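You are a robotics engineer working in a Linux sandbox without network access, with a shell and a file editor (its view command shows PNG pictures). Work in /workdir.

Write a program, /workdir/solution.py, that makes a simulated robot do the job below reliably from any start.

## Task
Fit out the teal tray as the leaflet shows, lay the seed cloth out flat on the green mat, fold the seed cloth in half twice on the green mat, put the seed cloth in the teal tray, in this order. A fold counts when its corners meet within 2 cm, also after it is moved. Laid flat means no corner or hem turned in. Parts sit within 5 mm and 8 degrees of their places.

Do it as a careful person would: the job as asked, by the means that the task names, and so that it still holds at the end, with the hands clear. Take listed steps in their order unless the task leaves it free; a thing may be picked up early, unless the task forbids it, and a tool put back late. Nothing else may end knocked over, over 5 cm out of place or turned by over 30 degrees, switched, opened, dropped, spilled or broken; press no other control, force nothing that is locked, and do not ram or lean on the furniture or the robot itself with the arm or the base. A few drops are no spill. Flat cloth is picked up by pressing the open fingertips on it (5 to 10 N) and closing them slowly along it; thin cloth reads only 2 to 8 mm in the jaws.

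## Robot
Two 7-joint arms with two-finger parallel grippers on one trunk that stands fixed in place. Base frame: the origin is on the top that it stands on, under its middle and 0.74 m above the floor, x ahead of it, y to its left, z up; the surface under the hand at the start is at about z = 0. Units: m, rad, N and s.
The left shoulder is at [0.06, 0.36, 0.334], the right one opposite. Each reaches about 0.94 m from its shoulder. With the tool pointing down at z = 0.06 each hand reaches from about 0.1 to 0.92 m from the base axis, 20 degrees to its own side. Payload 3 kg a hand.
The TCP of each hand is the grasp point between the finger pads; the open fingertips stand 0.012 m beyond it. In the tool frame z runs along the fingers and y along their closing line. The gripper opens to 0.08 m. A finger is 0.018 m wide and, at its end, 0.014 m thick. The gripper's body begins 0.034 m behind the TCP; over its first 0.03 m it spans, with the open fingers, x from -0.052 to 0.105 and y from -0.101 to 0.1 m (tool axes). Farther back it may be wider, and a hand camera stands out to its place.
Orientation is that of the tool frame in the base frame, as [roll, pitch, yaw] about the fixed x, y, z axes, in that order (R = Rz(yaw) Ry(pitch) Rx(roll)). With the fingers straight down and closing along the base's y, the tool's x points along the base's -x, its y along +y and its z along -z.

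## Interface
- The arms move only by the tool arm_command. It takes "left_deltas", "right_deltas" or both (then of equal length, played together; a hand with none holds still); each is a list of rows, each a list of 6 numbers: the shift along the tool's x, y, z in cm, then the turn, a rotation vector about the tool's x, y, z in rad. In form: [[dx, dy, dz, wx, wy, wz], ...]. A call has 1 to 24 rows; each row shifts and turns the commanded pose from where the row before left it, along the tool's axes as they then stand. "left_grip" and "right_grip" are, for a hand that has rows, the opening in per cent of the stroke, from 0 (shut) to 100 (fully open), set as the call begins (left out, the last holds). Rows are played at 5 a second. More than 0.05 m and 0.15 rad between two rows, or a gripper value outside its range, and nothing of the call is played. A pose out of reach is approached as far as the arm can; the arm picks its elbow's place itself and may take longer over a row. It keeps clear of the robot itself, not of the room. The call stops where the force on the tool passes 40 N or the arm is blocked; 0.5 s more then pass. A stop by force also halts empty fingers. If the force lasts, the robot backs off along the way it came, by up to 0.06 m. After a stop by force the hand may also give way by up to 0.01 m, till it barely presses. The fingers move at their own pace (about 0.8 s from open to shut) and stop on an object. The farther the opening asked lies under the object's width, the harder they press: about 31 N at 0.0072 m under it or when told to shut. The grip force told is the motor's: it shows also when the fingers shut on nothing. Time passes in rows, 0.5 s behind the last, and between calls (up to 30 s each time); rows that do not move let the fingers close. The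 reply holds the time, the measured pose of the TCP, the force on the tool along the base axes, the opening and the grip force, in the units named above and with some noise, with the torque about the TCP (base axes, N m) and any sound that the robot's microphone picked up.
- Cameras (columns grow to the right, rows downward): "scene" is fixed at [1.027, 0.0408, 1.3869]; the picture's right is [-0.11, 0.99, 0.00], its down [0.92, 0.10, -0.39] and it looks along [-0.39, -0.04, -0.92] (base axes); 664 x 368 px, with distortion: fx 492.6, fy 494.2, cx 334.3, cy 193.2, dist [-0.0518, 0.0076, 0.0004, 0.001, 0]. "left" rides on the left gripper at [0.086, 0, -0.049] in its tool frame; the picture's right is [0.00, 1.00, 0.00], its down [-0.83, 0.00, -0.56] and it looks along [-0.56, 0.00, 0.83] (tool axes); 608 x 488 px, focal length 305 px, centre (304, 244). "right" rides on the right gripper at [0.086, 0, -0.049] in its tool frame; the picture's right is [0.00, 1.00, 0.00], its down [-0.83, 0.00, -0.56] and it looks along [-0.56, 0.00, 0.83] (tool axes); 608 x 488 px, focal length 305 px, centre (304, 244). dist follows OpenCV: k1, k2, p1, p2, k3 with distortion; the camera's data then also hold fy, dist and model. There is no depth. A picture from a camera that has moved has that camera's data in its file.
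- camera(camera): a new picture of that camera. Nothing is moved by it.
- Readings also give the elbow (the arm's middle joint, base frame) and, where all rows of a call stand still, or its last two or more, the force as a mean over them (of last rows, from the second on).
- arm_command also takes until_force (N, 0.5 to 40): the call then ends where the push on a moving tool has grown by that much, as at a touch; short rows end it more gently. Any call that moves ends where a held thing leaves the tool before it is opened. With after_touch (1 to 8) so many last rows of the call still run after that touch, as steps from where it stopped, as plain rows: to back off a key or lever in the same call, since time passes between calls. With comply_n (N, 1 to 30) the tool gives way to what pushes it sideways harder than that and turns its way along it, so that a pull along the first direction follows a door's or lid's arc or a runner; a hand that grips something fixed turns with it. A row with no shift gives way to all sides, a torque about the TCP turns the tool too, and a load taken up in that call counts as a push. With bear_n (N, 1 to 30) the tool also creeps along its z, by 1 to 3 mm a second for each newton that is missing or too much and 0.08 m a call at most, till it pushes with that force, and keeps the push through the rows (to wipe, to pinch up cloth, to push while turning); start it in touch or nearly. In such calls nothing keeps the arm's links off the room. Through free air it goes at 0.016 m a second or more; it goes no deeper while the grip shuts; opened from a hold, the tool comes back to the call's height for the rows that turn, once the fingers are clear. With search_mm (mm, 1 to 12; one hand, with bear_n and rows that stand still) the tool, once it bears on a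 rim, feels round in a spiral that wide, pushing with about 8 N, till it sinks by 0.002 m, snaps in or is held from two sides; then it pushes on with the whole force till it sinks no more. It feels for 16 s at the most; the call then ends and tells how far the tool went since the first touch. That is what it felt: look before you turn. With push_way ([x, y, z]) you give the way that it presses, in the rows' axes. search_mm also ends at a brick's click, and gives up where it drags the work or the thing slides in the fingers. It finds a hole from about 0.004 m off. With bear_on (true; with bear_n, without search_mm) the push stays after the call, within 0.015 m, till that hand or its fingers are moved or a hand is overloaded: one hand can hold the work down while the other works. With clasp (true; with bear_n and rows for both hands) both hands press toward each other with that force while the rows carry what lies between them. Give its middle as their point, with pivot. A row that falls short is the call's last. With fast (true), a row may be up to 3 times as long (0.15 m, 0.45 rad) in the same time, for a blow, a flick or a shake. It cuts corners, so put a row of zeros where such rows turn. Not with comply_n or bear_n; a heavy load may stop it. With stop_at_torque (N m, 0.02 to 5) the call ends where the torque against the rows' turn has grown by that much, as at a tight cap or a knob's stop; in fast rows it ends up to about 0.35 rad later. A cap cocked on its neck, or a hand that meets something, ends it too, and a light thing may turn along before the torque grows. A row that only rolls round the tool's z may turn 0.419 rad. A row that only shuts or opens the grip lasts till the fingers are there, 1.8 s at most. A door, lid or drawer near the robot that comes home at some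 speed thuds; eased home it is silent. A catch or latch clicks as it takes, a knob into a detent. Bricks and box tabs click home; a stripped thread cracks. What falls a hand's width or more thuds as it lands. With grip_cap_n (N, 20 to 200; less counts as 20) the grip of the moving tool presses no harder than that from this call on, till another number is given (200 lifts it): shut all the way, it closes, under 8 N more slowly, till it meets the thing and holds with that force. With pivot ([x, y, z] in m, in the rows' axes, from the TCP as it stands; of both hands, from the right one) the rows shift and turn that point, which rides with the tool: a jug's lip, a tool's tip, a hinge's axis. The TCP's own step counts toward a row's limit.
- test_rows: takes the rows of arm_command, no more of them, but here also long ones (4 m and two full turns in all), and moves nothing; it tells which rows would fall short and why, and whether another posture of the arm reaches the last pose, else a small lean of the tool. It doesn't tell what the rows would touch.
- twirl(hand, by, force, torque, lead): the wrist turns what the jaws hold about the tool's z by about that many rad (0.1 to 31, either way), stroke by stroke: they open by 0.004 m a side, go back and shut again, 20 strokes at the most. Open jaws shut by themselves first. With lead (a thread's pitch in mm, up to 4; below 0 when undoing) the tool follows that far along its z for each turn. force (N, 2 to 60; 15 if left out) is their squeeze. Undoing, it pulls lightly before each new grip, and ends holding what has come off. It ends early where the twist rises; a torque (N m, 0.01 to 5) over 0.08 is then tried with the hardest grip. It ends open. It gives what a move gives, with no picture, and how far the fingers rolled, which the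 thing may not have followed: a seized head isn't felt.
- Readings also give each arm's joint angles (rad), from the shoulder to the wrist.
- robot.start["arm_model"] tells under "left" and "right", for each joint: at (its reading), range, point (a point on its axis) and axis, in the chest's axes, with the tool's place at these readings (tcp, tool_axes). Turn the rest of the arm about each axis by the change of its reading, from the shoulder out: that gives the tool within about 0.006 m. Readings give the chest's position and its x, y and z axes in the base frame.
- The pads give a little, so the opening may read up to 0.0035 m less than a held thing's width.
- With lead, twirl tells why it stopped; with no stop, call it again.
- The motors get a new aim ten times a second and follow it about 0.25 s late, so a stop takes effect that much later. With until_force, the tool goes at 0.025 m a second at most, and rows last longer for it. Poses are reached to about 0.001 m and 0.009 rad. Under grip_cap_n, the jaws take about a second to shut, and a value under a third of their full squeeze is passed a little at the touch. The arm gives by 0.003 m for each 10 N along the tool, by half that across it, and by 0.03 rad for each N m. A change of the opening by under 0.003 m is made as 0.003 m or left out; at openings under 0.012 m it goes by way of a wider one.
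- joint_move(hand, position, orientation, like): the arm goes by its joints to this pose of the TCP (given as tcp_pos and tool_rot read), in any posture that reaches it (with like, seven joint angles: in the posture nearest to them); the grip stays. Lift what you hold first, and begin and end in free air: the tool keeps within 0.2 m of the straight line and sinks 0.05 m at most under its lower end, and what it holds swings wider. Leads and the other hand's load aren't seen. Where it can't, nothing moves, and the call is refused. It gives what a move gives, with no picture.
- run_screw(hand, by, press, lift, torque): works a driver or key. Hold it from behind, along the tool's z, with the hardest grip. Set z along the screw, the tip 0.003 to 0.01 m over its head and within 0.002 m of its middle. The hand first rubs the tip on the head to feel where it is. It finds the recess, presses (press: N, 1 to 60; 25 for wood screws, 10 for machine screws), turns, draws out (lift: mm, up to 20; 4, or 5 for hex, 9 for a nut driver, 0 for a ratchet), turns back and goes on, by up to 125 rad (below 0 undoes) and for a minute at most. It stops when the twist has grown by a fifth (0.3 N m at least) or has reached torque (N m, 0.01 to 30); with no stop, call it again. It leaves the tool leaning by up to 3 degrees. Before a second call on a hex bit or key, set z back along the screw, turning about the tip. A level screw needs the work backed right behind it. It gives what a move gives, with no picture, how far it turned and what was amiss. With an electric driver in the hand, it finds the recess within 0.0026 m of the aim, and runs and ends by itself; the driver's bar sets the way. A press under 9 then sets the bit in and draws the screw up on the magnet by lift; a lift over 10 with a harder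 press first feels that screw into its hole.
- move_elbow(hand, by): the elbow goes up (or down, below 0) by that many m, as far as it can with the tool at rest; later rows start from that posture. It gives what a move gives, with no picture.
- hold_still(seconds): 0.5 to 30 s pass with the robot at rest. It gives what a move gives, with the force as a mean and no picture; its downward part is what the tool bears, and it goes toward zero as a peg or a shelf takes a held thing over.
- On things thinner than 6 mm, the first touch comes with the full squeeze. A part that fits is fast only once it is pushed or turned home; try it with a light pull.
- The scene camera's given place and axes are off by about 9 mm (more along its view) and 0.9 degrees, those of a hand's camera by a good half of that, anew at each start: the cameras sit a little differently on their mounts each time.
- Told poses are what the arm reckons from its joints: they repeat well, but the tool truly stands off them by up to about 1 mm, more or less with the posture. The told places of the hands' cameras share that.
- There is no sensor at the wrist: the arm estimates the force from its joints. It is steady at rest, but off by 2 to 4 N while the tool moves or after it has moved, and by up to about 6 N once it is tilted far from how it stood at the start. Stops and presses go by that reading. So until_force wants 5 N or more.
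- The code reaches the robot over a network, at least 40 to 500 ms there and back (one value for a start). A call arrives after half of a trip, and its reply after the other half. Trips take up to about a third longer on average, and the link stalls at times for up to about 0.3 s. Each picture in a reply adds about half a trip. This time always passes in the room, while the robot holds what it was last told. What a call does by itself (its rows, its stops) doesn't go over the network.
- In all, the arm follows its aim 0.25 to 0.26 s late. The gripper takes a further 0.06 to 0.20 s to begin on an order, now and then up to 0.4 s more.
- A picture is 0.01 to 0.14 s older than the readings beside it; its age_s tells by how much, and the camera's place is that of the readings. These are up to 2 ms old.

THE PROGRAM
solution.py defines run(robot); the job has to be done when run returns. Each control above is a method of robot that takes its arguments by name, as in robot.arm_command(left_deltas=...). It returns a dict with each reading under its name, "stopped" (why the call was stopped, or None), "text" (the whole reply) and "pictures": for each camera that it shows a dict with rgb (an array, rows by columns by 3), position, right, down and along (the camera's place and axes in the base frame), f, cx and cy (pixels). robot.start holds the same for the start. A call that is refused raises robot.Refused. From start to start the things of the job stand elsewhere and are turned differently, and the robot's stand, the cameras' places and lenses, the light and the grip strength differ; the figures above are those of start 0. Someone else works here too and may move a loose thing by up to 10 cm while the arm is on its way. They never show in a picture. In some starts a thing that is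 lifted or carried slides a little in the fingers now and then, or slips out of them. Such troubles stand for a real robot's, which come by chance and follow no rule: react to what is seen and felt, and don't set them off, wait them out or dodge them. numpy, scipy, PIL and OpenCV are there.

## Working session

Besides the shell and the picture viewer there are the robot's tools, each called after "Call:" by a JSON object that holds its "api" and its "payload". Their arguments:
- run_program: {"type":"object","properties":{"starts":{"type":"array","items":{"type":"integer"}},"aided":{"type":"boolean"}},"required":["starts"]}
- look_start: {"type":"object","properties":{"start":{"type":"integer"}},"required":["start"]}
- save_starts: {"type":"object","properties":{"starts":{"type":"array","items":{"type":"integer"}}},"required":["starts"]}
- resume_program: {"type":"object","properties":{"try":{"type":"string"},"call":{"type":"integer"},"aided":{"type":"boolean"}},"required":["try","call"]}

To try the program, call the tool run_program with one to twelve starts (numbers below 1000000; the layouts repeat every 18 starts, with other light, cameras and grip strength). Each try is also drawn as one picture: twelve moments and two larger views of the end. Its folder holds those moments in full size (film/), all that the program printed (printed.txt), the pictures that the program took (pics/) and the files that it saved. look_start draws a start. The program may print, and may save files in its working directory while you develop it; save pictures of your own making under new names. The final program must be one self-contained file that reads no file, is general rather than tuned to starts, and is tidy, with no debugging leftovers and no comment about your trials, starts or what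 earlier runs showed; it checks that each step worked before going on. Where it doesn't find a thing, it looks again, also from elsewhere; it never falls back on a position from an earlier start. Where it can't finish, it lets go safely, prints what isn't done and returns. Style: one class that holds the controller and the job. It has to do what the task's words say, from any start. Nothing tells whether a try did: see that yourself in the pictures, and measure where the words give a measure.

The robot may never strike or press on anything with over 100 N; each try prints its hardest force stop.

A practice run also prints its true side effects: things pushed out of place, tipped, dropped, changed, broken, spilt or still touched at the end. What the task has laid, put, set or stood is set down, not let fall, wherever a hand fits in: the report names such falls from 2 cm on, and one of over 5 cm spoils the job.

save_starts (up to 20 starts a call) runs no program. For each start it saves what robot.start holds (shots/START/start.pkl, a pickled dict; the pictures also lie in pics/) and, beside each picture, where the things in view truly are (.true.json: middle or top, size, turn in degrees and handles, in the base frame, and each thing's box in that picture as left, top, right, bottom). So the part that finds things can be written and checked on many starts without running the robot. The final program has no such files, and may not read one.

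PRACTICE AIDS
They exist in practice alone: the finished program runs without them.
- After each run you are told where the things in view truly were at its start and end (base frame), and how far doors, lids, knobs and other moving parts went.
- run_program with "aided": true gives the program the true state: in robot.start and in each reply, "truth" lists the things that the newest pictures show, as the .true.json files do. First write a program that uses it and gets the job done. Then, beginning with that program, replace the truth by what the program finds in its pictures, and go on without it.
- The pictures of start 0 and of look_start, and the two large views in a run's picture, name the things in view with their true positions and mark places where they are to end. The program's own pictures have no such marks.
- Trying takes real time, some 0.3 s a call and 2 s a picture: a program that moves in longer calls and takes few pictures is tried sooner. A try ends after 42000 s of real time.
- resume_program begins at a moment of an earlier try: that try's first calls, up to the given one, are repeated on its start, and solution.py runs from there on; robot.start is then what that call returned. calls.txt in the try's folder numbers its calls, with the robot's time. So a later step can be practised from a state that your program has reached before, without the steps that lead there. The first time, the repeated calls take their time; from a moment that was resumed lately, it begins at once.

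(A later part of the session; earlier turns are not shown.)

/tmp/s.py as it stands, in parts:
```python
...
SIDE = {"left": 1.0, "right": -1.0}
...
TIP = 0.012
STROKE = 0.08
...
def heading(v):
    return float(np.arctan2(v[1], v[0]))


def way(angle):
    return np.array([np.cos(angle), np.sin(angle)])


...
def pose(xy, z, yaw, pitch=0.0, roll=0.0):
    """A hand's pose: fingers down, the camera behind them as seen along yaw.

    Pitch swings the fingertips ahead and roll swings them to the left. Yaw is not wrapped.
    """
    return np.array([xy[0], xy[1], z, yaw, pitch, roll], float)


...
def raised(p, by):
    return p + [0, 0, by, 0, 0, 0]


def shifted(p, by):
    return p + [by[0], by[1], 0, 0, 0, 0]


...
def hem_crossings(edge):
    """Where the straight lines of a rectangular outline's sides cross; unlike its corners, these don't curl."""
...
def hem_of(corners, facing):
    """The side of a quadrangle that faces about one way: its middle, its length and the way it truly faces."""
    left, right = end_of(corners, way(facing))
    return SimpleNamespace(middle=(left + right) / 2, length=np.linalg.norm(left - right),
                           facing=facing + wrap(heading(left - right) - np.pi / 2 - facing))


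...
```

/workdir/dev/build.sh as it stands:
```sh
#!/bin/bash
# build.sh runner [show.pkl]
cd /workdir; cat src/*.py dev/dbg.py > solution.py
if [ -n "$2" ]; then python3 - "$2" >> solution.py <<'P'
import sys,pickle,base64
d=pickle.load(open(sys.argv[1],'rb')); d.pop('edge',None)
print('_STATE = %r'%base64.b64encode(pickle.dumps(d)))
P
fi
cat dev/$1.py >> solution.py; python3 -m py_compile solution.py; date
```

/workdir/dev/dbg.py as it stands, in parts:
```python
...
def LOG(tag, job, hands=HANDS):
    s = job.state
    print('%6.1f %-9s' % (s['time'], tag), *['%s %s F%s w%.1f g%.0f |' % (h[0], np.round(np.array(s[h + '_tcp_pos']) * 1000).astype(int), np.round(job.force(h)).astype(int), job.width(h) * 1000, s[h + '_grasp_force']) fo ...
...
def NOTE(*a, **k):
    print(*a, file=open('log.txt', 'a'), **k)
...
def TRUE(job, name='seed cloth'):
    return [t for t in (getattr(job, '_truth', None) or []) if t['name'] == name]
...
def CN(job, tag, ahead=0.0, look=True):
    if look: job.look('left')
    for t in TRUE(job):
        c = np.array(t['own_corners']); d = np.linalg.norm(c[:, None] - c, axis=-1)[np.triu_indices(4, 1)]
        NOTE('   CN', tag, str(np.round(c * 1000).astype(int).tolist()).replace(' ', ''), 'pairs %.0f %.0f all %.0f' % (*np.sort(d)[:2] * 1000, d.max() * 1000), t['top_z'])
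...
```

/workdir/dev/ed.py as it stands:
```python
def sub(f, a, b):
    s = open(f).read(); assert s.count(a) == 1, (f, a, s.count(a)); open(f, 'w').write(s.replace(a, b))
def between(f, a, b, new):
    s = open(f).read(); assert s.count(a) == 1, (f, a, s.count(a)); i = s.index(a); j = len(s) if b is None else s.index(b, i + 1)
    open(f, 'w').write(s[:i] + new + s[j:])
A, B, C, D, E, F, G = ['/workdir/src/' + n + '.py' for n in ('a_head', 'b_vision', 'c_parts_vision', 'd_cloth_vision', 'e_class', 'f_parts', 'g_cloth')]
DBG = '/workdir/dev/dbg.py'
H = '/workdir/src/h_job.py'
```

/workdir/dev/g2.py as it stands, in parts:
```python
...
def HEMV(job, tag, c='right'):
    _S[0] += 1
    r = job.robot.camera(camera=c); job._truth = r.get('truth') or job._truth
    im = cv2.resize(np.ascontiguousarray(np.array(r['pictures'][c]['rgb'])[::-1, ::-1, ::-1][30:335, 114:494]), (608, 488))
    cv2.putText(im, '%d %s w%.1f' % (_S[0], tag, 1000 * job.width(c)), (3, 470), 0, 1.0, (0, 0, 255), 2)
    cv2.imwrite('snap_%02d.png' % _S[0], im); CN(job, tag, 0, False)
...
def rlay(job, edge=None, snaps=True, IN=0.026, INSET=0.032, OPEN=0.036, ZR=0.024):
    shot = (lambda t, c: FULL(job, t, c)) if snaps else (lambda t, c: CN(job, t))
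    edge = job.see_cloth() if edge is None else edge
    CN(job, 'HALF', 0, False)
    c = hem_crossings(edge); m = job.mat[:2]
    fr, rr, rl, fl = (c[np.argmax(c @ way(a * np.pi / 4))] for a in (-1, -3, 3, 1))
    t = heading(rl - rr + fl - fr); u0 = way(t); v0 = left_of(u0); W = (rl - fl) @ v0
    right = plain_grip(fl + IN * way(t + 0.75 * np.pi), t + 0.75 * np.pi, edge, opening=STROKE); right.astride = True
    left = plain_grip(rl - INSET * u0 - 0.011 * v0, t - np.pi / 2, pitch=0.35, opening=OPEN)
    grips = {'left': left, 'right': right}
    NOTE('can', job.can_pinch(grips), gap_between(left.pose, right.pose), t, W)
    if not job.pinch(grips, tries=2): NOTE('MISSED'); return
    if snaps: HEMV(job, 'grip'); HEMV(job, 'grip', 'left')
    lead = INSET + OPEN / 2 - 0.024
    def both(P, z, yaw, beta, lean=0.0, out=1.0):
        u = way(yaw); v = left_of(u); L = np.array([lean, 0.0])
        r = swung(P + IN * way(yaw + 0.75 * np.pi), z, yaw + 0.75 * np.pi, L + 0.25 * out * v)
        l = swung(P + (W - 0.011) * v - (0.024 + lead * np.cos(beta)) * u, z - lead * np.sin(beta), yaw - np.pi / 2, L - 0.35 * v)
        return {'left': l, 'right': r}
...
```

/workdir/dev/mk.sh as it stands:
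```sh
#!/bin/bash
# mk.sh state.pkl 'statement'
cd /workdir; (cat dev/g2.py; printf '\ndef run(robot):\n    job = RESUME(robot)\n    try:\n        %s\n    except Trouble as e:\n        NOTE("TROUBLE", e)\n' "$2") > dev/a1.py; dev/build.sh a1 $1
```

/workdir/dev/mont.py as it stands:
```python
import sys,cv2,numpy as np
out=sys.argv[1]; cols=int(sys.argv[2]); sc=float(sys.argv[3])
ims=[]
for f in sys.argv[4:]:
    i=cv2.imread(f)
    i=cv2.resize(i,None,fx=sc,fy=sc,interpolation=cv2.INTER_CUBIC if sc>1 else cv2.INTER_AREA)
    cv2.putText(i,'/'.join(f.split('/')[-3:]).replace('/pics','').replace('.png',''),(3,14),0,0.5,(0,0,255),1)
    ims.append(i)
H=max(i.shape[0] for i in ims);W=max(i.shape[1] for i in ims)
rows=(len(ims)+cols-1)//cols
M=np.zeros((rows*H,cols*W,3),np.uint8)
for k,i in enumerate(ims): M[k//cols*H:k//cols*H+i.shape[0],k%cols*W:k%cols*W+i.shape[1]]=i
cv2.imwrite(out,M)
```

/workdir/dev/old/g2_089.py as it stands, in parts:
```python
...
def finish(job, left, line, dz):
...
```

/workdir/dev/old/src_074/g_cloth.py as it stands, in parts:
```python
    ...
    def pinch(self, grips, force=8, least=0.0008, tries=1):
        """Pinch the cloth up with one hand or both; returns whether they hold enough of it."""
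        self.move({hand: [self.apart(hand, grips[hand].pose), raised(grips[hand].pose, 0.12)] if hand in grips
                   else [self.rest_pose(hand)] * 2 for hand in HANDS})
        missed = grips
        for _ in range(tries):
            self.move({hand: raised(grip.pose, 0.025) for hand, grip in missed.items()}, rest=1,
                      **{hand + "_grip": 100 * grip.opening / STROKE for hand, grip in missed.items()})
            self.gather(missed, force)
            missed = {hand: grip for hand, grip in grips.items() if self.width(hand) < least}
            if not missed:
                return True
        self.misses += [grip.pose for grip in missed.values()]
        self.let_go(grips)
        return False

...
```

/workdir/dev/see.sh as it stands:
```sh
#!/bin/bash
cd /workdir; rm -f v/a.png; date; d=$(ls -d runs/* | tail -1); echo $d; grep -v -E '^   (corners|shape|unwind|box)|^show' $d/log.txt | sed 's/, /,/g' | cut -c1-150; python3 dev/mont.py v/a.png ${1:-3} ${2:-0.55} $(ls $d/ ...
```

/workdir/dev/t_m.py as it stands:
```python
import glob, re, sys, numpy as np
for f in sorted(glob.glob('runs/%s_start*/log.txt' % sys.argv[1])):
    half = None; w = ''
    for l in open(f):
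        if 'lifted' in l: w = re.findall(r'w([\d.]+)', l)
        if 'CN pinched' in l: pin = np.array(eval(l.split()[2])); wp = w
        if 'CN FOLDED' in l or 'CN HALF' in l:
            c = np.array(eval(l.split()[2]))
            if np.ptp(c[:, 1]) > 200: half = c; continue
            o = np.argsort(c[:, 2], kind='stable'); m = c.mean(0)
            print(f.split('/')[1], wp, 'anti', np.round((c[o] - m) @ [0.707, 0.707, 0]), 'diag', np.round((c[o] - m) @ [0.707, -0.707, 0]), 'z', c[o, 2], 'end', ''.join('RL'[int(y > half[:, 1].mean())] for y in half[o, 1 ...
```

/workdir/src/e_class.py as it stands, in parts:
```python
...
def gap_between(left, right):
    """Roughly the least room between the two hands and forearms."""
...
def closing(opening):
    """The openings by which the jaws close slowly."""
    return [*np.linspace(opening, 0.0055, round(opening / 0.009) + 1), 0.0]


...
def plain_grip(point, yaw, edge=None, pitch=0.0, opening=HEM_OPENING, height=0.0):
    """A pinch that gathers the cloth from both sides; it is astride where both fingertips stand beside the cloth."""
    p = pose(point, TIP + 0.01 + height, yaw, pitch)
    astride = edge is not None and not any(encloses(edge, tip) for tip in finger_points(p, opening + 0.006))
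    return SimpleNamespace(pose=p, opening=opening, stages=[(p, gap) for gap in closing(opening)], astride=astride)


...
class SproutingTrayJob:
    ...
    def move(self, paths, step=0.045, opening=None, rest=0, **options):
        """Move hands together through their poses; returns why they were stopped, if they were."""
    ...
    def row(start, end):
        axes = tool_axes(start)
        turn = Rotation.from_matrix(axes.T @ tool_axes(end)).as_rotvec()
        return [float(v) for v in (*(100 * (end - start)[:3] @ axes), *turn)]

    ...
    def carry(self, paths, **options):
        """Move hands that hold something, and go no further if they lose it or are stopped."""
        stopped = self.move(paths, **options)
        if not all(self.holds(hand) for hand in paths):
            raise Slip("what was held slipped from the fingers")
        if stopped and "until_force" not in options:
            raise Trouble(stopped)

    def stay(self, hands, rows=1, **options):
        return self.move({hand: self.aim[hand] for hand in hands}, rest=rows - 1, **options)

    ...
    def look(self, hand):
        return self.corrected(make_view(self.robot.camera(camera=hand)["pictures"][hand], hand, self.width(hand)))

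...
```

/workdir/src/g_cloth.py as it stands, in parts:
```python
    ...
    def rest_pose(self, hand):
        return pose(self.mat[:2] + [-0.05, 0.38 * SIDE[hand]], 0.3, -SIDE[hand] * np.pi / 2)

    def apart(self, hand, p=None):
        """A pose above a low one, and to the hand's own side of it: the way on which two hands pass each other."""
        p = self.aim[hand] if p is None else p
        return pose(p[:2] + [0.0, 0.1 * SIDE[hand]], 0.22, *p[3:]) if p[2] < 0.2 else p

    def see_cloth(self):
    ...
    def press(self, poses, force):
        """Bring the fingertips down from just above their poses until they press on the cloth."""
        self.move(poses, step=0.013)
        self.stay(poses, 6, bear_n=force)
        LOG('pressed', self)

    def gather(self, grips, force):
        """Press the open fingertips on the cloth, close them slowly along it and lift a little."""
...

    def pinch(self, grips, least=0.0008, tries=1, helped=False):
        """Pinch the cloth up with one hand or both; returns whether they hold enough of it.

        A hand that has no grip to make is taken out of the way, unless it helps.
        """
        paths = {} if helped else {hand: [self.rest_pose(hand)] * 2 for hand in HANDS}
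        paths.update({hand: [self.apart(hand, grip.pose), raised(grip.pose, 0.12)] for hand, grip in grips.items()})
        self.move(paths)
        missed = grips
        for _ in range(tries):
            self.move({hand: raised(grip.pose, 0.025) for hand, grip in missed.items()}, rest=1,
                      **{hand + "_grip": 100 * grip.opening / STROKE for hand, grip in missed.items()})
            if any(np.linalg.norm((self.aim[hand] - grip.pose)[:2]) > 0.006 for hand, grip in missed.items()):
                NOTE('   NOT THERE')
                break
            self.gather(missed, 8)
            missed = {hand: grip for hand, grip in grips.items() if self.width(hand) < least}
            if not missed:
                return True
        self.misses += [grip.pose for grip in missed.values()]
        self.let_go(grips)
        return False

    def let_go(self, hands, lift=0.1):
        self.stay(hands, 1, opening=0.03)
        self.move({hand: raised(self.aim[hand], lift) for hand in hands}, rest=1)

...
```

```bash
cd /workdir && cat >> dev/g2.py <<'E'
def feas(job, paths):
    rows = {}
    for h, path in paths.items():
        line = [job.aim[h]]
        for p in path: line += list(np.linspace(line[-1], p, 4)[1:])
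        rows[h + '_deltas'] = [job.row(a, b) for a, b in zip(line, line[1:])]
    r = job.robot.test_rows(**rows)
    return r['text']
def mapit(job):
    import re
    first = True
    for ar, pr, dl, pl in ((0.785, 0, 0, 0.35), (0.65, 0.1, 0, 0.38), (0.785, 0.1, 0.3, 0.38), (0.65, 0.1, 0.3, 0.38), (0.65, 0.0, 0.3, 0.38), (0.65, 0.1, 0.55, 0.38), (0.65, 0.2, 0.3, 0.38)):
        o = []
        for yc in (-0.095, -0.015, 0.03):
            fl = np.array([0.615, yc + 0.157]); rl = np.array([0.457, yc + 0.157])
            P = {'right': pose(fl + 0.026 * way(np.pi * 1.25), 0.014, np.pi + ar, pr), 'left': pose(rl + [0.011, -0.032], 0.016, dl, pl)}
            t = feas(job, {h: [shifted(raised(p, 0.15), [-0.04 * (h == 'left'), 0.1 * SIDE[h]]), shifted(raised(p, 0.04), [-0.03 * (h == 'left'), 0]), p] for h, p in P.items()})
            if first: NOTE(t[:400].replace('\n', ' | ')); first = False
            o.append('gap %d %s %s|' % (1000 * gap_between(P['left'], P['right']), 'MEET' if 'meet' in t else '', re.findall(r'short by ([\d.]+)', t)[-1:]))
        NOTE((ar, pr, dl, pl), *o)
E
dev/mk.sh runs/077_start14/show_10.pkl 'mapit(job)'
```

```text
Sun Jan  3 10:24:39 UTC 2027
```

Call:
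{"api": "resume_program", "payload": {"try": "077_start14", "call": 159, "aided": true}}

```text
start 14: the program ran to its end; ended at 277 s after 22 calls; force stops 0; side effects: none; picture: runs/091_start14/film.png
truly, at the start (base frame, m): teal tray middle [0.507, 0.321, 0.016], turned 87.0 degrees; bamboo lath middle [0.511, -0.497, 0.011], turned 165.0 degrees; bamboo lath middle [0.546, -0.349, 0.022], turned 88.0 degrees; bamboo lath middle [0.548, -0.295, 0.022], turned 88.0 degrees; bamboo lath middle [0.549, -0.241, 0.022], turned 88.0 degrees; seed cloth middle [0.446, 0.018, 0.025], its own corners [[0.547, 0.01, 0.008], [0.459, 0.01, 0.001], [0.386, 0.028, 0.001], [0.476, -0.001, 0.039]], 16% lying open; green mat top [0.51, 0.005, 0.0], turned 90.0 degrees; teal tray top [0.514, 0.321, 0.016], turned 87.0 degrees; parts board middle [0.517, -0.321, 0.014], turned 88.0 degrees; leaflet middle [0.194, -0.019, 0.133], turned 93.0 degrees
truly, at the end (base frame, m): teal tray middle [0.507, 0.321, 0.016], turned 87.0 degrees; bamboo lath middle [0.511, -0.497, 0.011], turned 165.0 degrees; bamboo lath middle [0.546, -0.349, 0.022], turned 88.0 degrees; bamboo lath middle [0.548, -0.295, 0.022], turned 88.0 degrees; bamboo lath middle [0.549, -0.241, 0.022], turned 88.0 degrees; white seed label middle [0.379, -0.286, 0.049], turned 88.0 degrees; seed cloth middle [0.541, 0.007, 0.002], its own corners [[0.613, -0.153, 0.002], [0.615, -0.148, 0.001], [0.613, 0.168, 0.001], [0.614, 0.164, 0.002]], 51% lying open; green mat top [0.51, 0.005, 0.0], turned 90.0 degrees; teal tray top [0.514, 0.321, 0.016], turned 87.0 degrees; parts board middle [0.517, -0.321, 0.014], turned 88.0 degrees; leaflet middle [0.194, -0.019, 0.133],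 turned 93.0 degrees
```

```bash
cd /workdir; cat runs/091_start14/log.txt; tail -3 runs/091_start14/printed.txt
```

```text
left hand would fall short: row 7, 8, 9 (row 7: the arm would meet the other arm; short by 0.005 m and 0.0 rad; another posture of the arm reaches the last pose)
(0.785, 0, 0, 0.35) gap 15 MEET ['0.005']| gap 15 MEET ['0.004']| gap 15 MEET ['0.007']|
(0.65, 0.1, 0, 0.38) gap 20  []| gap 20  []| gap 20  []|
(0.785, 0.1, 0.3, 0.38) gap 11  []| gap 20  []| gap 26  []|
(0.65, 0.1, 0.3, 0.38) gap 13  []| gap 23  []| gap 29  []|
(0.65, 0.0, 0.3, 0.38) gap 12  []| gap 21  []| gap 27  []|
(0.65, 0.1, 0.55, 0.38) gap -6  []| gap 0 MEET ['0.007']| gap 3 MEET ['0.01']|
(0.65, 0.2, 0.3, 0.38) gap 10  []| gap 21  []| gap 29  []|
```

```bash
cd /workdir && python3 - <<'E'
import sys; sys.path.insert(0,'dev')
from ed import *
f='dev/g2.py'
sub(f,"t + 0.75 * np.pi, edge, opening=STROKE)","t + 2.3, edge, pitch=0.1, opening=STROKE)")
sub(f,"t - np.pi / 2, pitch=0.35, opening=OPEN)","t - 1.4, pitch=0.38, opening=OPEN)")
sub(f,"z, yaw + 0.75 * np.pi, L + 0.25 * out * v)","z, yaw + 2.3, L + 0.2 * out * v + 0.1 * way(yaw + 2.3))")
sub(f,"yaw - np.pi / 2, L - 0.35 * v)","yaw - 1.4, L + 0.38 * way(yaw - 1.4))")
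E
dev/mk.sh runs/077_start14/show_10.pkl 'rlay(job)'
```

```text
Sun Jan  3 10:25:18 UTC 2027
```

Call:
{"api": "resume_program", "payload": {"try": "077_start14", "call": 159, "aided": true}}

```text
start 14: the program ran to its end; ended at 376 s after 59 calls; force stops 0; side effects: none; picture: runs/092_start14/film.png
truly, at the start (base frame, m): teal tray middle [0.507, 0.321, 0.016], turned 87.0 degrees; bamboo lath middle [0.511, -0.497, 0.011], turned 165.0 degrees; bamboo lath middle [0.546, -0.349, 0.022], turned 88.0 degrees; bamboo lath middle [0.548, -0.295, 0.022], turned 88.0 degrees; bamboo lath middle [0.549, -0.241, 0.022], turned 88.0 degrees; seed cloth middle [0.446, 0.018, 0.025], its own corners [[0.547, 0.01, 0.008], [0.459, 0.01, 0.001], [0.386, 0.028, 0.001], [0.476, -0.001, 0.039]], 16% lying open; green mat top [0.51, 0.005, 0.0], turned 90.0 degrees; teal tray top [0.514, 0.321, 0.016], turned 87.0 degrees; parts board middle [0.517, -0.321, 0.014], turned 88.0 degrees; leaflet middle [0.194, -0.019, 0.133], turned 93.0 degrees
truly, at the end (base frame, m): teal tray middle [0.507, 0.321, 0.016], turned 87.0 degrees; bamboo lath middle [0.511, -0.497, 0.011], turned 165.0 degrees; bamboo lath middle [0.546, -0.349, 0.022], turned 88.0 degrees; bamboo lath middle [0.548, -0.295, 0.022], turned 88.0 degrees; bamboo lath middle [0.549, -0.241, 0.022], turned 88.0 degrees; white seed label middle [0.379, -0.286, 0.049], turned 88.0 degrees; seed cloth middle [0.53, 0.013, 0.007], its own corners [[0.593, -0.069, 0.005], [0.59, -0.068, 0.011], [0.612, -0.046, 0.004], [0.603, -0.054, 0.021]], 25% lying open; green mat top [0.51, 0.005, 0.0], turned 90.0 degrees; teal tray top [0.514, 0.321, 0.016], turned 87.0 degrees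; parts board middle [0.517, -0.321, 0.014], turned 88.0 degrees; leaflet middle [0.194, -0.019, 0.133], turned 93.0 degrees
```

```bash
cd /workdir && dev/see.sh 3 0.6
```

```text
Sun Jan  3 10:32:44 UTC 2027
runs/092_start14
   CN HALF [[613,-153,2],[615,-148,1],[613,168,1],[614,164,2]] pairs 4 5 all 321 0.009
can True 0.02698404704329681 1.5724520683288574 0.15550860119202486
 283.1 SHORT left [0.469 0.131 0.142 0.172 0.38  0.   ] off 23 [-0.71  0.06  1.13  2.63 -1.02  0.31  1.54] [0.15,0.3391,0.6471]  || left hand out of r
 290.1 lowered   r [595 147  14] F[2 2 3] w79.9 g0 |  rt15
 316.0 pressed   l [471 132  16] F[-1 -1  2] w36.4 g0 | r [596 147  14] F[1 1 3] w3.4 g33 |  rt106
 323.4 pinch     l [468 132  16] F[ 0 -1  7] w0.0 g26 | r [596 147  14] F[0 1 3] w3.4 g33 |  rt151
 325.5 lifted    l [468 132  28] F[0 0 0] w0.0 g25 | r [595 146  28] F[ 1  1 -1] w3.4 g33 |  rt165
 329.6 pressed   l [472 131  16] F[0 0 3] w36.0 g0 | r [595 146  28] F[1 1 0] w3.4 g33 |  rt190
 336.2 pinch     l [469 131  17] F[-1  1  9] w2.5 g32 | r [595 146  28] F[1 1 0] w3.4 g33 |  rt231
 338.4 lifted    l [469 132  28] F[-1 -1  1] w2.5 g33 | r [595 146  28] F[1 0 0] w3.4 g33 |  rt245
   CN grip [[596,-107,2],[597,-105,1],[611,162,39],[601,153,41]] pairs 2 14 all 272 0.046
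   CN grip [[596,-107,2],[597,-105,1],[611,162,39],[601,153,41]] pairs 2 14 all 272 0.046
   gaps [30,39,37]
   gaps [37,37,37,37,37,37,37,37]
   CN turned [[617,-55,42],[632,-51,45],[648,-73,328],[638,-64,332]] pairs 14 16 all 291 0.338
   gaps [40,40]
   gaps [37,26,24]
   CN drawn [[596,-68,6],[594,-67,13],[417,-73,117],[408,-64,122]] pairs 7 14 all 221 0.127
   gaps [37,39,41]
   CN over [[594,-68,6],[591,-67,13],[551,-67,105],[542,-58,109]] pairs 8 13 all 116 0.114
   gaps [33,29]
   CN laid [[592,-69,5],[590,-68,12],[593,-65,35],[584,-56,38]] pairs 7 13 all 36 0.041
   CN free [[593,-69,5],[590,-68,11],[612,-46,3],[603,-54,21]] pairs 7 22 all 32 0.033
   CN free [[593,-69,5],[590,-68,11],[612,-46,4],[603,-54,21]] pairs 7 21 all 32 0.033
   CN FOLDED [[593,-69,5],[590,-68,11],[612,-46,4],[603,-54,21]] pairs 7 21 all 32 0.033
```

View /workdir/v/a.png

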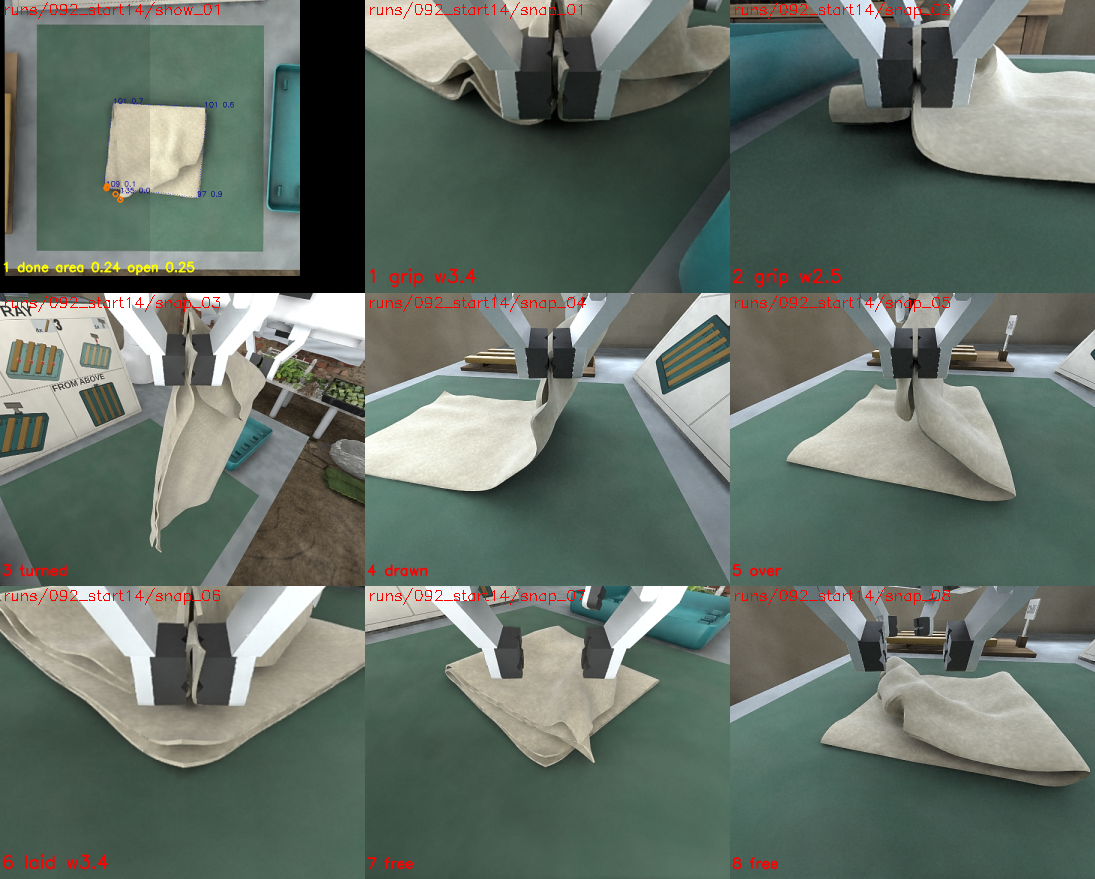

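```bash
cd /workdir && cp dev/g2.py dev/old/g2_092.py && python3 - <<'E'
import re
s=open('dev/g2.py').read(); old=open('dev/old/g2_089.py').read()
for n in ('rlay','mapit'):
    s=re.sub(r'(?ms)^def %s\(.*?(?=^def |\Z)'%n,'',s)
s+=re.search(r'(?ms)^def finish\(.*?(?=^def |\Z)',old).group(0)
s+='''def ratchet(job, edge=None, OPEN=0.041, H=0.07, INSET=0.02, G0=0.03, G1=0.064, ZC=0.021):
    edge = job.see_cloth() if edge is None else edge
    CN(job, 'HALF', 0, False)
    spine, hems = (hem_of(hem_crossings(edge), facing).middle for facing in (np.pi, 0.0))
    line = heading(hems - spine)
    left = plain_grip(spine + 0.011 * way(line), line, pitch=0.33)
    right = plain_grip(hems - INSET * way(line), line + np.pi, pitch=0.25, opening=OPEN)
    def R(z): return {'right': pose(right.pose, z, *right.pose[3:])}
    if not job.pinch({'left': left, 'right': right}): NOTE('MISSED'); return
    CN(job, 'top')
    job.carry({'left': pose(left.pose, H - 0.005, line, 0.4), **R(H)}, step=0.01, rest=1); HEMV(job, 'ridge')
    job.stay(['right'], 2, opening=0.06); HEMV(job, 'open')
    job.move(R(0.024), step=0.01)
    for gap in (0.045, G0): job.stay(['right'], 1, opening=gap)
    job.stay(['right'], 8, bear_n=6); HEMV(job, 'down'); LOG('pressed', job, ['right'])
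    for gap in np.linspace(G0, G1, 4)[1:]: job.stay(['right'], 2, opening=gap, bear_n=6)
    job.move(R(ZC), rest=1); HEMV(job, 'spread')
    for gap in closing(G1)[1:]: job.stay(['right'], 1, opening=gap)
    HEMV(job, 'pinched')
    finish(job, left, line, 0.005)
'''
open('dev/g2.py','w').write(s)
E
dev/mk.sh runs/077_start14/show_10.pkl 'ratchet(job)'
```

```text
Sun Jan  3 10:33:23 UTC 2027
```

Call:
{"api": "resume_program", "payload": {"try": "077_start14", "call": 159, "aided": true}}

```text
start 14: the program ran to its end; ended at 358 s after 53 calls; force stops 0; side effects: none; picture: runs/093_start14/film.png
truly, at the start (base frame, m): teal tray middle [0.507, 0.321, 0.016], turned 87.0 degrees; bamboo lath middle [0.511, -0.497, 0.011], turned 165.0 degrees; bamboo lath middle [0.546, -0.349, 0.022], turned 88.0 degrees; bamboo lath middle [0.548, -0.295, 0.022], turned 88.0 degrees; bamboo lath middle [0.549, -0.241, 0.022], turned 88.0 degrees; seed cloth middle [0.446, 0.018, 0.025], its own corners [[0.547, 0.01, 0.008], [0.459, 0.01, 0.001], [0.386, 0.028, 0.001], [0.476, -0.001, 0.039]], 16% lying open; green mat top [0.51, 0.005, 0.0], turned 90.0 degrees; teal tray top [0.514, 0.321, 0.016], turned 87.0 degrees; parts board middle [0.517, -0.321, 0.014], turned 88.0 degrees; leaflet middle [0.194, -0.019, 0.133], turned 93.0 degrees
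truly, at the end (base frame, m): teal tray middle [0.507, 0.321, 0.016], turned 87.0 degrees; bamboo lath middle [0.511, -0.497, 0.011], turned 165.0 degrees; bamboo lath middle [0.546, -0.349, 0.022], turned 88.0 degrees; bamboo lath middle [0.548, -0.295, 0.022], turned 88.0 degrees; bamboo lath middle [0.549, -0.241, 0.022], turned 88.0 degrees; white seed label middle [0.379, -0.286, 0.049], turned 88.0 degrees; seed cloth middle [0.544, -0.007, 0.004], its own corners [[0.59, -0.096, 0.001], [0.617, -0.082, 0.004], [0.617, -0.089, 0.004], [0.601, -0.089, 0.002]], 27% lying open; green mat top [0.51, 0.005, 0.0], turned 90.0 degrees; teal tray top [0.514, 0.321, 0.016], turned 87.0 degrees; parts board middle [0.517, -0.321, 0.014], turned 88.0 degrees; leaflet middle [0.194, -0.019, 0.133], turned 93.0 degrees
```

```bash
cd /workdir && dev/see.sh 4 0.5; python3 dev/t_m.py 093
```

```text
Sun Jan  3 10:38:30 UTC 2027
runs/093_start14
   CN HALF [[613,-153,2],[615,-148,1],[613,168,1],[614,164,2]] pairs 4 5 all 321 0.009
 285.4 pressed   l [472   4  17] F[-1 -1  5] w43.6 g0 | r [593   6  17] F[2 0 5] w41.0 g0 |  rt15
 294.0 pinch     l [469   5  17] F[0 1 7] w3.4 g33 | r [594   6  17] F[1 3 8] w2.3 g34 |  rt51
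 296.1 lifted    l [468   6  28] F[0 0 2] w3.4 g33 | r [594   4  27] F[2 1 0] w2.3 g33 |  rt60
   CN top [[610,-136,2],[608,-140,1],[605,156,1],[609,145,1]] pairs 5 12 all 296 0.029
   CN ridge [[612,-118,1],[609,-122,1],[607,137,1],[611,126,1]] pairs 5 12 all 259 0.072
   CN open [[611,-116,2],[608,-120,1],[606,135,1],[609,124,1]] pairs 5 11 all 255 0.067
   CN down [[611,-114,2],[608,-119,1],[606,135,1],[609,123,1]] pairs 6 12 all 254 0.067
 307.1 pressed   r [592   5  17] F[2 1 2] w30.2 g0 |  rt107
   CN spread [[600,-130,2],[596,-134,1],[595,151,1],[600,140,1]] pairs 6 12 all 285 0.067
   CN pinched [[610,-105,2],[605,-116,1],[604,129,1],[607,116,1]] pairs 12 13 all 245 0.067
   CN turned [[591,-78,61],[620,-80,44],[618,-89,43],[668,-88,68]] pairs 9 34 all 78 0.198
   CN laid [[588,-96,1],[615,-82,4],[615,-89,3],[597,-89,2]] pairs 7 11 all 31 0.052
   CN FOLDED [[590,-96,1],[617,-82,4],[617,-89,4],[601,-89,2]] pairs 7 13 all 31 0.028
093_start14 ['3.4', '2.3'] anti [-16.  -4.  13.   8.] diag [-7. -4.  3.  8.] z [1 2 4 4] end RLRL drawn in [48 48 32 39]
```

View /workdir/v/a.png

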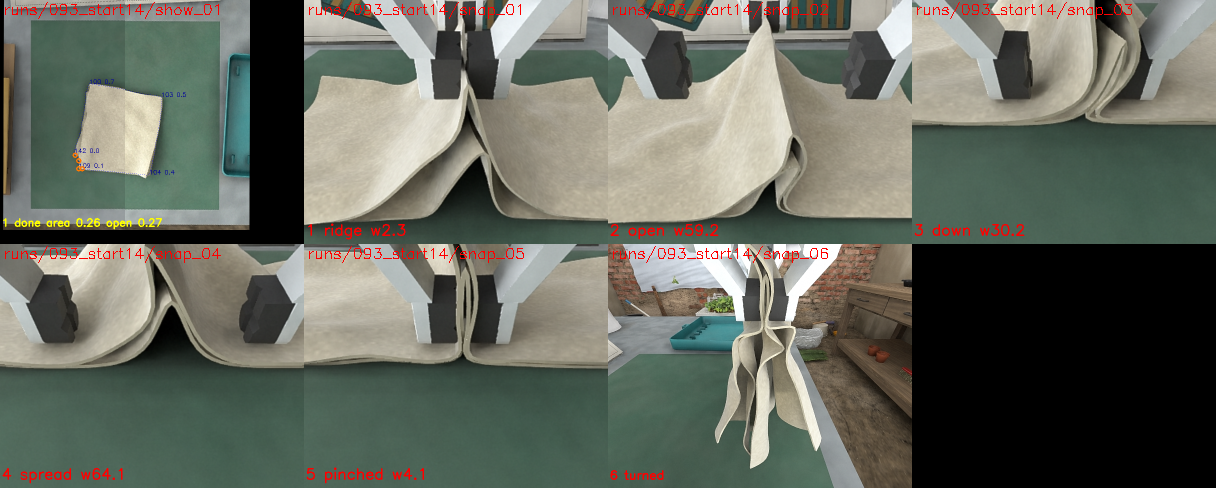

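```bash
cd /workdir && cat >> dev/g2.py <<'E'
def forces(job, cases):
    m = job.mat[:2]
    def C(): job.look('right'); return np.array(TRUE(job)[0]['own_corners'])[:, 1] * 1000
    job.move({'left': job.rest_pose('left')})
    for dy, N, OPEN, step in cases:
        g = plain_grip(np.array([0.593, m[1] + dy]), np.pi, pitch=0.0, opening=OPEN)
        job.move({'right': [raised(g.pose, 0.1), raised(g.pose, 0.02)]}, opening=OPEN, rest=1); a = C()
        job.press({'right': g.pose}, N); LOG('N%d' % N, job, ['right'])
        for gap in [*np.arange(OPEN - step, 0.005, -step), 0.0]: job.stay(['right'], 2, opening=gap, bear_n=N)
        LOG('shut', job, ['right']); d = C() - a
        NOTE('  excess top %.0f bottom %.0f' % (d[0] - d[3], d[1] - d[2]), d.round())
        job.move({'right': raised(job.aim['right'], 0.012)}, rest=1); HEMV(job, 'N%d' % N)
        job.let_go(['right'])
E
dev/mk.sh runs/077_start14/show_10.pkl 'forces(job, ((-0.085, 18, 0.055, 0.009), (0.085, 8, 0.055, 0.0035), (0.0, 3, 0.055, 0.009)))'
```

```text
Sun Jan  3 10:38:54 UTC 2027
```

Call:
{"api": "resume_program", "payload": {"try": "077_start14", "call": 159, "aided": true}}

```text
start 14: the program ran to its end; ended at 348 s after 56 calls; force stops 0; side effects: none; picture: runs/094_start14/film.png
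truly, at the start (base frame, m): teal tray middle [0.507, 0.321, 0.016], turned 87.0 degrees; bamboo lath middle [0.511, -0.497, 0.011], turned 165.0 degrees; bamboo lath middle [0.546, -0.349, 0.022], turned 88.0 degrees; bamboo lath middle [0.548, -0.295, 0.022], turned 88.0 degrees; bamboo lath middle [0.549, -0.241, 0.022], turned 88.0 degrees; seed cloth middle [0.446, 0.018, 0.025], its own corners [[0.547, 0.01, 0.008], [0.459, 0.01, 0.001], [0.386, 0.028, 0.001], [0.476, -0.001, 0.039]], 16% lying open; green mat top [0.51, 0.005, 0.0], turned 90.0 degrees; teal tray top [0.514, 0.321, 0.016], turned 87.0 degrees; parts board middle [0.517, -0.321, 0.014], turned 88.0 degrees; leaflet middle [0.194, -0.019, 0.133], turned 93.0 degrees
truly, at the end (base frame, m): teal tray middle [0.507, 0.321, 0.016], turned 87.0 degrees; bamboo lath middle [0.511, -0.497, 0.011], turned 165.0 degrees; bamboo lath middle [0.546, -0.349, 0.022], turned 88.0 degrees; bamboo lath middle [0.548, -0.295, 0.022], turned 88.0 degrees; bamboo lath middle [0.549, -0.241, 0.022], turned 88.0 degrees; white seed label middle [0.379, -0.286, 0.049], turned 88.0 degrees; seed cloth middle [0.554, 0.006, 0.004], its own corners [[0.628, -0.136, 0.002], [0.627, -0.136, 0.001], [0.634, 0.143, 0.001], [0.636, 0.132, 0.002]], 47% lying open; green mat top [0.51, 0.005, 0.0], turned 90.0 degrees; teal tray top [0.514, 0.321, 0.016], turned 87.0 degrees; parts board middle [0.517, -0.321, 0.014], turned 88.0 degrees; leaflet middle [0.194, -0.019, 0.133], turned 93.0 degrees
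```

```bash
cd /workdir && dev/see.sh 3 0.5 | grep -v CN
```

```text
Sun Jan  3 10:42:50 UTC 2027
runs/094_start14
 282.7 pressed   l [461 385 301] F[-1  0  1] w79.6 g0 | r [596 -80  15] F[-1 -1 13] w55.1 g0 |  rt12
 282.7 N18       r [596 -80  15] F[-1 -1 13] w55.1 g0 |  rt12
 291.1 shut      r [597 -80  15] F[ 2  0 17] w11.0 g33 |  rt46
  excess top 47 bottom 44 [ 25.  23. -21. -22.]
 292.5 SHORT right [ 5.970e-01 -8.000e-02  2.700e-02  3.148e+00 -1.400e-02 -2.000e-03] off 8 [ 0.04  0.75  0.42  1.95 -0.56  0.55 -2.3 ] [0.329,-0.314
 300.6 pressed   l [461 385 301] F[-1  0  0] w79.6 g0 | r [594  90  15] F[1 0 5] w54.5 g0 |  rt69
 300.6 N8        r [594  90  15] F[1 0 5] w54.5 g0 |  rt69
 320.8 shut      r [596  91  15] F[-1 -1  9] w3.4 g33 |  rt142
  excess top 12 bottom 5 [ -9.  -9. -14. -21.]
 329.9 pressed   l [461 385 301] F[0 0 1] w79.6 g0 | r [593   4  17] F[1 1 1] w55.4 g0 |  rt159
 329.9 N3        r [593   4  17] F[1 1 1] w55.4 g0 |  rt159
 343.1 shut      r [593   5  15] F[0 1 3] w2.5 g7 |  rt201
  excess top 6 bottom 4 [10.  6.  2.  4.]
```

View /workdir/v/a.png

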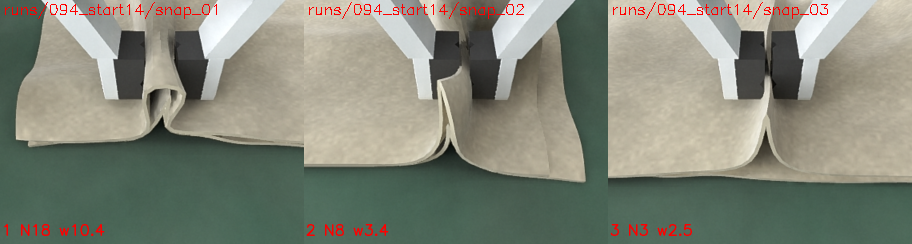

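```bash
cd /workdir && python3 - <<'E'
import sys,re; sys.path.insert(0,'dev')
from ed import *
s=open('dev/g2.py').read(); open('dev/old/g2_094.py','w').write(s)
for n in ('ratchet','forces'):
    s=re.sub(r'(?ms)^def %s\(.*?(?=^def |\Z)'%n,'',s)
s+='''def firm(job, edge=None, OPEN=0.044, N=18, INSET=0.022, PITCH=0.2):
    edge = job.see_cloth() if edge is None else edge
    CN(job, 'HALF', 0, False)
    spine, hems = (hem_of(hem_crossings(edge), facing).middle for facing in (np.pi, 0.0))
    line = heading(hems - spine)
    left = plain_grip(spine + 0.011 * way(line), line, pitch=0.33, opening=OPEN)
    right = plain_grip(hems - INSET * way(line), line + np.pi, pitch=PITCH, opening=OPEN)
    NOTE('gap', gap_between(left.pose, right.pose))
    if not job.pinch({'left': left, 'right': right}, force=N): NOTE('MISSED'); return
    HEMV(job, 'pinched'); HEMV(job, 'pinched', 'left')
    finish(job, left, line, 0.0)
'''
open('dev/g2.py','w').write(s)
sub(G,"tries=1, helped=False):","tries=1, helped=False, force=8):")
sub(G,"self.gather(missed, 8)","self.gather(missed, force)")
E
dev/mk.sh runs/077_start14/show_10.pkl 'firm(job)'
```

```text
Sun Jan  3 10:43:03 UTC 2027
```

Call:
{"api": "resume_program", "payload": {"try": "077_start14", "call": 159, "aided": true}}

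```text
start 14: the program ran to its end; ended at 324 s after 31 calls; force stops 0; side effects: none; picture: runs/095_start14/film.png
truly, at the start (base frame, m): teal tray middle [0.507, 0.321, 0.016], turned 87.0 degrees; bamboo lath middle [0.511, -0.497, 0.011], turned 165.0 degrees; bamboo lath middle [0.546, -0.349, 0.022], turned 88.0 degrees; bamboo lath middle [0.548, -0.295, 0.022], turned 88.0 degrees; bamboo lath middle [0.549, -0.241, 0.022], turned 88.0 degrees; seed cloth middle [0.446, 0.018, 0.025], its own corners [[0.547, 0.01, 0.008], [0.459, 0.01, 0.001], [0.386, 0.028, 0.001], [0.476, -0.001, 0.039]], 16% lying open; green mat top [0.51, 0.005, 0.0], turned 90.0 degrees; teal tray top [0.514, 0.321, 0.016], turned 87.0 degrees; parts board middle [0.517, -0.321, 0.014], turned 88.0 degrees; leaflet middle [0.194, -0.019, 0.133], turned 93.0 degrees
truly, at the end (base frame, m): teal tray middle [0.507, 0.321, 0.016], turned 87.0 degrees; bamboo lath middle [0.511, -0.497, 0.011], turned 165.0 degrees; bamboo lath middle [0.546, -0.349, 0.022], turned 88.0 degrees; bamboo lath middle [0.548, -0.295, 0.022], turned 88.0 degrees; bamboo lath middle [0.549, -0.241, 0.022], turned 88.0 degrees; white seed label middle [0.379, -0.286, 0.049], turned 88.0 degrees; seed cloth middle [0.569, 0.013, 0.005], its own corners [[0.634, -0.073, 0.003], [0.679, -0.002, 0.006], [0.681, 0.005, 0.006], [0.631, -0.077, 0.002]], 30% lying open; green mat top [0.51, 0.005, 0.0], turned 90.0 degrees; teal tray top [0.514, 0.321, 0.016], turned 87.0 degrees; parts board middle [0.517, -0.321, 0.014], turned 88.0 degrees; leaflet middle [0.194, -0.019, 0.133], turned 93.0 degrees
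```

```bash
cd /workdir && dev/see.sh 4 0.5; python3 dev/t_m.py 095
```

```text
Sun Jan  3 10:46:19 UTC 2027
runs/095_start14
   CN HALF [[613,-153,2],[615,-148,1],[613,168,1],[614,164,2]] pairs 4 5 all 321 0.009
gap 0.03650390294224749
 286.7 pressed   l [474   3  16] F[-3  1 13] w43.6 g0 | r [592   6  16] F[ 0 -1 12] w43.9 g0 |  rt17
 294.4 pinch     l [471   4  16] F[-2  3 24] w3.8 g31 | r [593   6  16] F[ 3 -2 16] w2.3 g32 |  rt53
 296.6 SHORT left [ 0.471  0.004  0.031  0.004  0.335 -0.004] off 9 [ 1.    0.58 -0.33  2.29 -0.74  0.06  1.48] [0.2111,0.1731,0.555]  || left joints 
 296.6 SHORT right [ 0.593  0.006  0.031  3.141  0.194 -0.005] off 10 [ 0.49  0.83  0.1   1.64  0.04  0.85 -2.6 ] [0.3101,-0.2159,0.488]  || left join
 296.6 lifted    l [468   6  23] F[0 1 0] w3.6 g31 | r [589   6  22] F[ 2  0 -1] w2.2 g33 |  rt65
   CN pinched [[610,-136,2],[607,-140,1],[607,158,1],[613,143,1]] pairs 5 16 all 298 0.026
   CN pinched [[610,-135,2],[607,-140,1],[607,158,1],[613,143,1]] pairs 6 16 all 298 0.026
   CN turned [[635,-59,18],[570,-22,1],[626,14,1],[639,-53,17]] pairs 7 67 all 77 0.177
   CN laid [[634,-73,3],[679,-2,6],[681,5,6],[630,-77,2]] pairs 6 7 all 97 0.031
   CN FOLDED [[634,-73,3],[679,-2,6],[681,5,6],[631,-77,2]] pairs 5 7 all 96 0.03
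095_start14 ['3.6', '2.2'] anti [-46. -41.  41.  47.] diag [ 11.  10.  -8. -12.] z [2 3 6 6] end LRRL drawn in [21 18  8 10]
```

View /workdir/v/a.png

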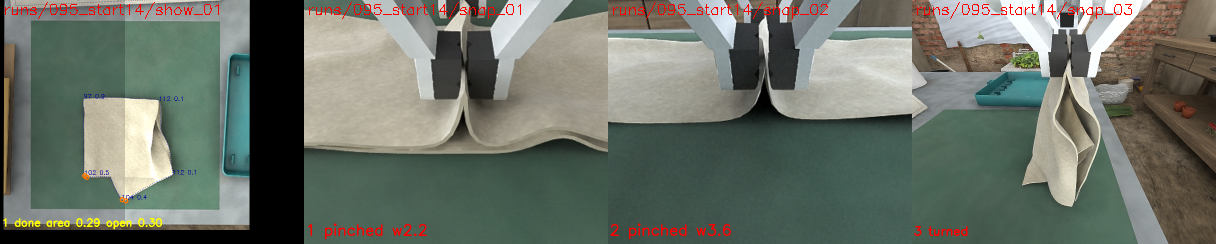

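```bash
cd /workdir && dev/mk.sh runs/077_start14/show_10.pkl 'firm(job, OPEN=0.055, PITCH=0.0, INSET=0.02)'
```

```text
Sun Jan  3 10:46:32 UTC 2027
```

Call:
{"api": "resume_program", "payload": {"try": "077_start14", "call": 159, "aided": true}}

```text
start 14: the program ran to its end; ended at 328 s after 33 calls; force stops 0; side effects: none; picture: runs/096_start14/film.png
truly, at the start (base frame, m): teal tray middle [0.507, 0.321, 0.016], turned 87.0 degrees; bamboo lath middle [0.511, -0.497, 0.011], turned 165.0 degrees; bamboo lath middle [0.546, -0.349, 0.022], turned 88.0 degrees; bamboo lath middle [0.548, -0.295, 0.022], turned 88.0 degrees; bamboo lath middle [0.549, -0.241, 0.022], turned 88.0 degrees; seed cloth middle [0.446, 0.018, 0.025], its own corners [[0.547, 0.01, 0.008], [0.459, 0.01, 0.001], [0.386, 0.028, 0.001], [0.476, -0.001, 0.039]], 16% lying open; green mat top [0.51, 0.005, 0.0], turned 90.0 degrees; teal tray top [0.514, 0.321, 0.016], turned 87.0 degrees; parts board middle [0.517, -0.321, 0.014], turned 88.0 degrees; leaflet middle [0.194, -0.019, 0.133], turned 93.0 degrees
truly, at the end (base frame, m): teal tray middle [0.507, 0.321, 0.016], turned 87.0 degrees; bamboo lath middle [0.511, -0.497, 0.011], turned 165.0 degrees; bamboo lath middle [0.546, -0.349, 0.022], turned 88.0 degrees; bamboo lath middle [0.548, -0.295, 0.022], turned 88.0 degrees; bamboo lath middle [0.549, -0.241, 0.022], turned 88.0 degrees; white seed label middle [0.379, -0.286, 0.049], turned 88.0 degrees; seed cloth middle [0.57, 0.015, 0.005], its own corners [[0.634, -0.072, 0.001], [0.682, 0.007, 0.003], [0.684, 0.009, 0.004], [0.635, -0.071, 0.002]], 31% lying open; green mat top [0.51, 0.005, 0.0], turned 90.0 degrees;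 teal tray top [0.514, 0.321, 0.016], turned 87.0 degrees; parts board middle [0.517, -0.321, 0.014], turned 88.0 degrees; leaflet middle [0.194, -0.019, 0.133], turned 93.0 degrees
```

```bash
cd /workdir && dev/see.sh 4 0.5; python3 dev/t_m.py 096
```

```text
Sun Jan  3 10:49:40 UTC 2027
runs/096_start14
   CN HALF [[613,-153,2],[615,-148,1],[613,168,1],[614,164,2]] pairs 4 5 all 321 0.009
gap 0.02535763009293661
 288.0 pressed   l [473   3  16] F[-3  2 14] w54.7 g0 | r [595   6  15] F[-2 -2 14] w55.1 g0 |  rt19
 298.4 pinch     l [470   5  16] F[-2 -1 14] w3.4 g33 | r [595   6  15] F[-1  1 18] w2.3 g33 |  rt62
 300.6 SHORT right [ 5.950e-01  6.000e-03  3.000e-02  3.147e+00 -5.000e-03 -2.000e-03] off 9 [ 2.76 -1.44 -1.9   1.69 -1.48  1.24 -1.87] [0.3829,-0.40
 300.6 lifted    l [470   7  24] F[-1  0  0] w3.2 g32 | r [594   4  21] F[1 1 0] w2.3 g32 |  rt73
   CN pinched [[612,-136,2],[609,-140,1],[612,153,1],[615,143,2]] pairs 5 10 all 293 0.029
   CN pinched [[612,-136,2],[609,-140,1],[612,153,1],[615,143,2]] pairs 5 10 all 293 0.029
   CN turned [[633,-53,17],[569,-23,1],[628,24,1],[660,-68,25]] pairs 32 72 all 104 0.175
   CN laid [[634,-72,1],[682,7,3],[684,10,4],[635,-71,2]] pairs 2 4 all 96 0.031
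 323.0 SHORT left [ 0.51   0.121  0.357 -1.571 -0.05   0.   ] off 193 [-0.93  0.5   1.29  2.52 -0.73  0.29 -0.65] [0.2259,0.4509,0.601] stopped in row
 323.0 SHORT right [ 0.51  -0.112  0.357  1.571 -0.05   0.   ] off 192 [ 2.11 -1.   -1.71  2.44 -1.34  0.7  -0.28] [0.269,-0.553,0.4941] stopped in ro
   CN FOLDED [[634,-72,1],[682,7,3],[684,9,4],[635,-71,2]] pairs 2 3 all 95 0.032
096_start14 ['3.2', '2.3'] anti [-46. -45.  44.  47.] diag [ 11.  11. -11. -11.] z [1 2 3 4] end RLRL drawn in [17 21  8 15]
```

View /workdir/v/a.png

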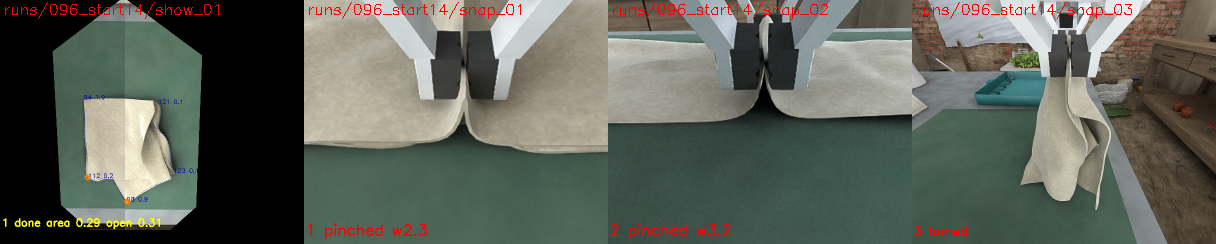

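```bash
cd /workdir && grep -o "stopped in row.\{0,90\}" runs/096_start14/log.txt | head -1; cat >> dev/g2.py <<'E'
def strip(job, edge=None, OPEN=0.044, N=9, INSET=0.007, PITCH=-0.06, BACK=0.012):
    edge = job.see_cloth() if edge is None else edge
    CN(job, 'HALF', 0, False)
    spine, hems = (hem_of(hem_crossings(edge), facing).middle for facing in (np.pi, 0.0))
    line = heading(hems - spine)
    if BACK:
        p = pose(hems - 0.02 * way(line), TIP + 0.008, line + np.pi)
        job.move({'left': [job.rest_pose('left')] * 2, 'right': [job.apart('right', p), raised(p, 0.1)]}, opening=OPEN)
        job.move({'right': raised(p, 0.02)}, rest=1); job.press({'right': p}, 4)
        job.move({'right': shifted(job.aim['right'], -BACK * way(line))}, step=0.004, rest=1, bear_n=4); LOG('slid', job, ['right'])
        job.move({'right': raised(job.aim['right'], 0.015)}, rest=1); HEMV(job, 'back')
    left = plain_grip(spine + 0.009 * way(line), line, pitch=0.38, opening=OPEN)
    right = plain_grip(hems - INSET * way(line), line + np.pi, pitch=PITCH, opening=OPEN)
    NOTE('gap', gap_between(left.pose, right.pose))
    if not job.pinch({'left': left, 'right': right}, force=N): NOTE('MISSED'); return
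    HEMV(job, 'pinched')
    finish(job, left, line, 0.0)
E
dev/mk.sh runs/077_start14/show_10.pkl 'strip(job)'
```

```text
stopped in row 4 (right hand): the arm was blocked (forearm on something outside); the commanded pose is
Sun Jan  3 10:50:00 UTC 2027
```

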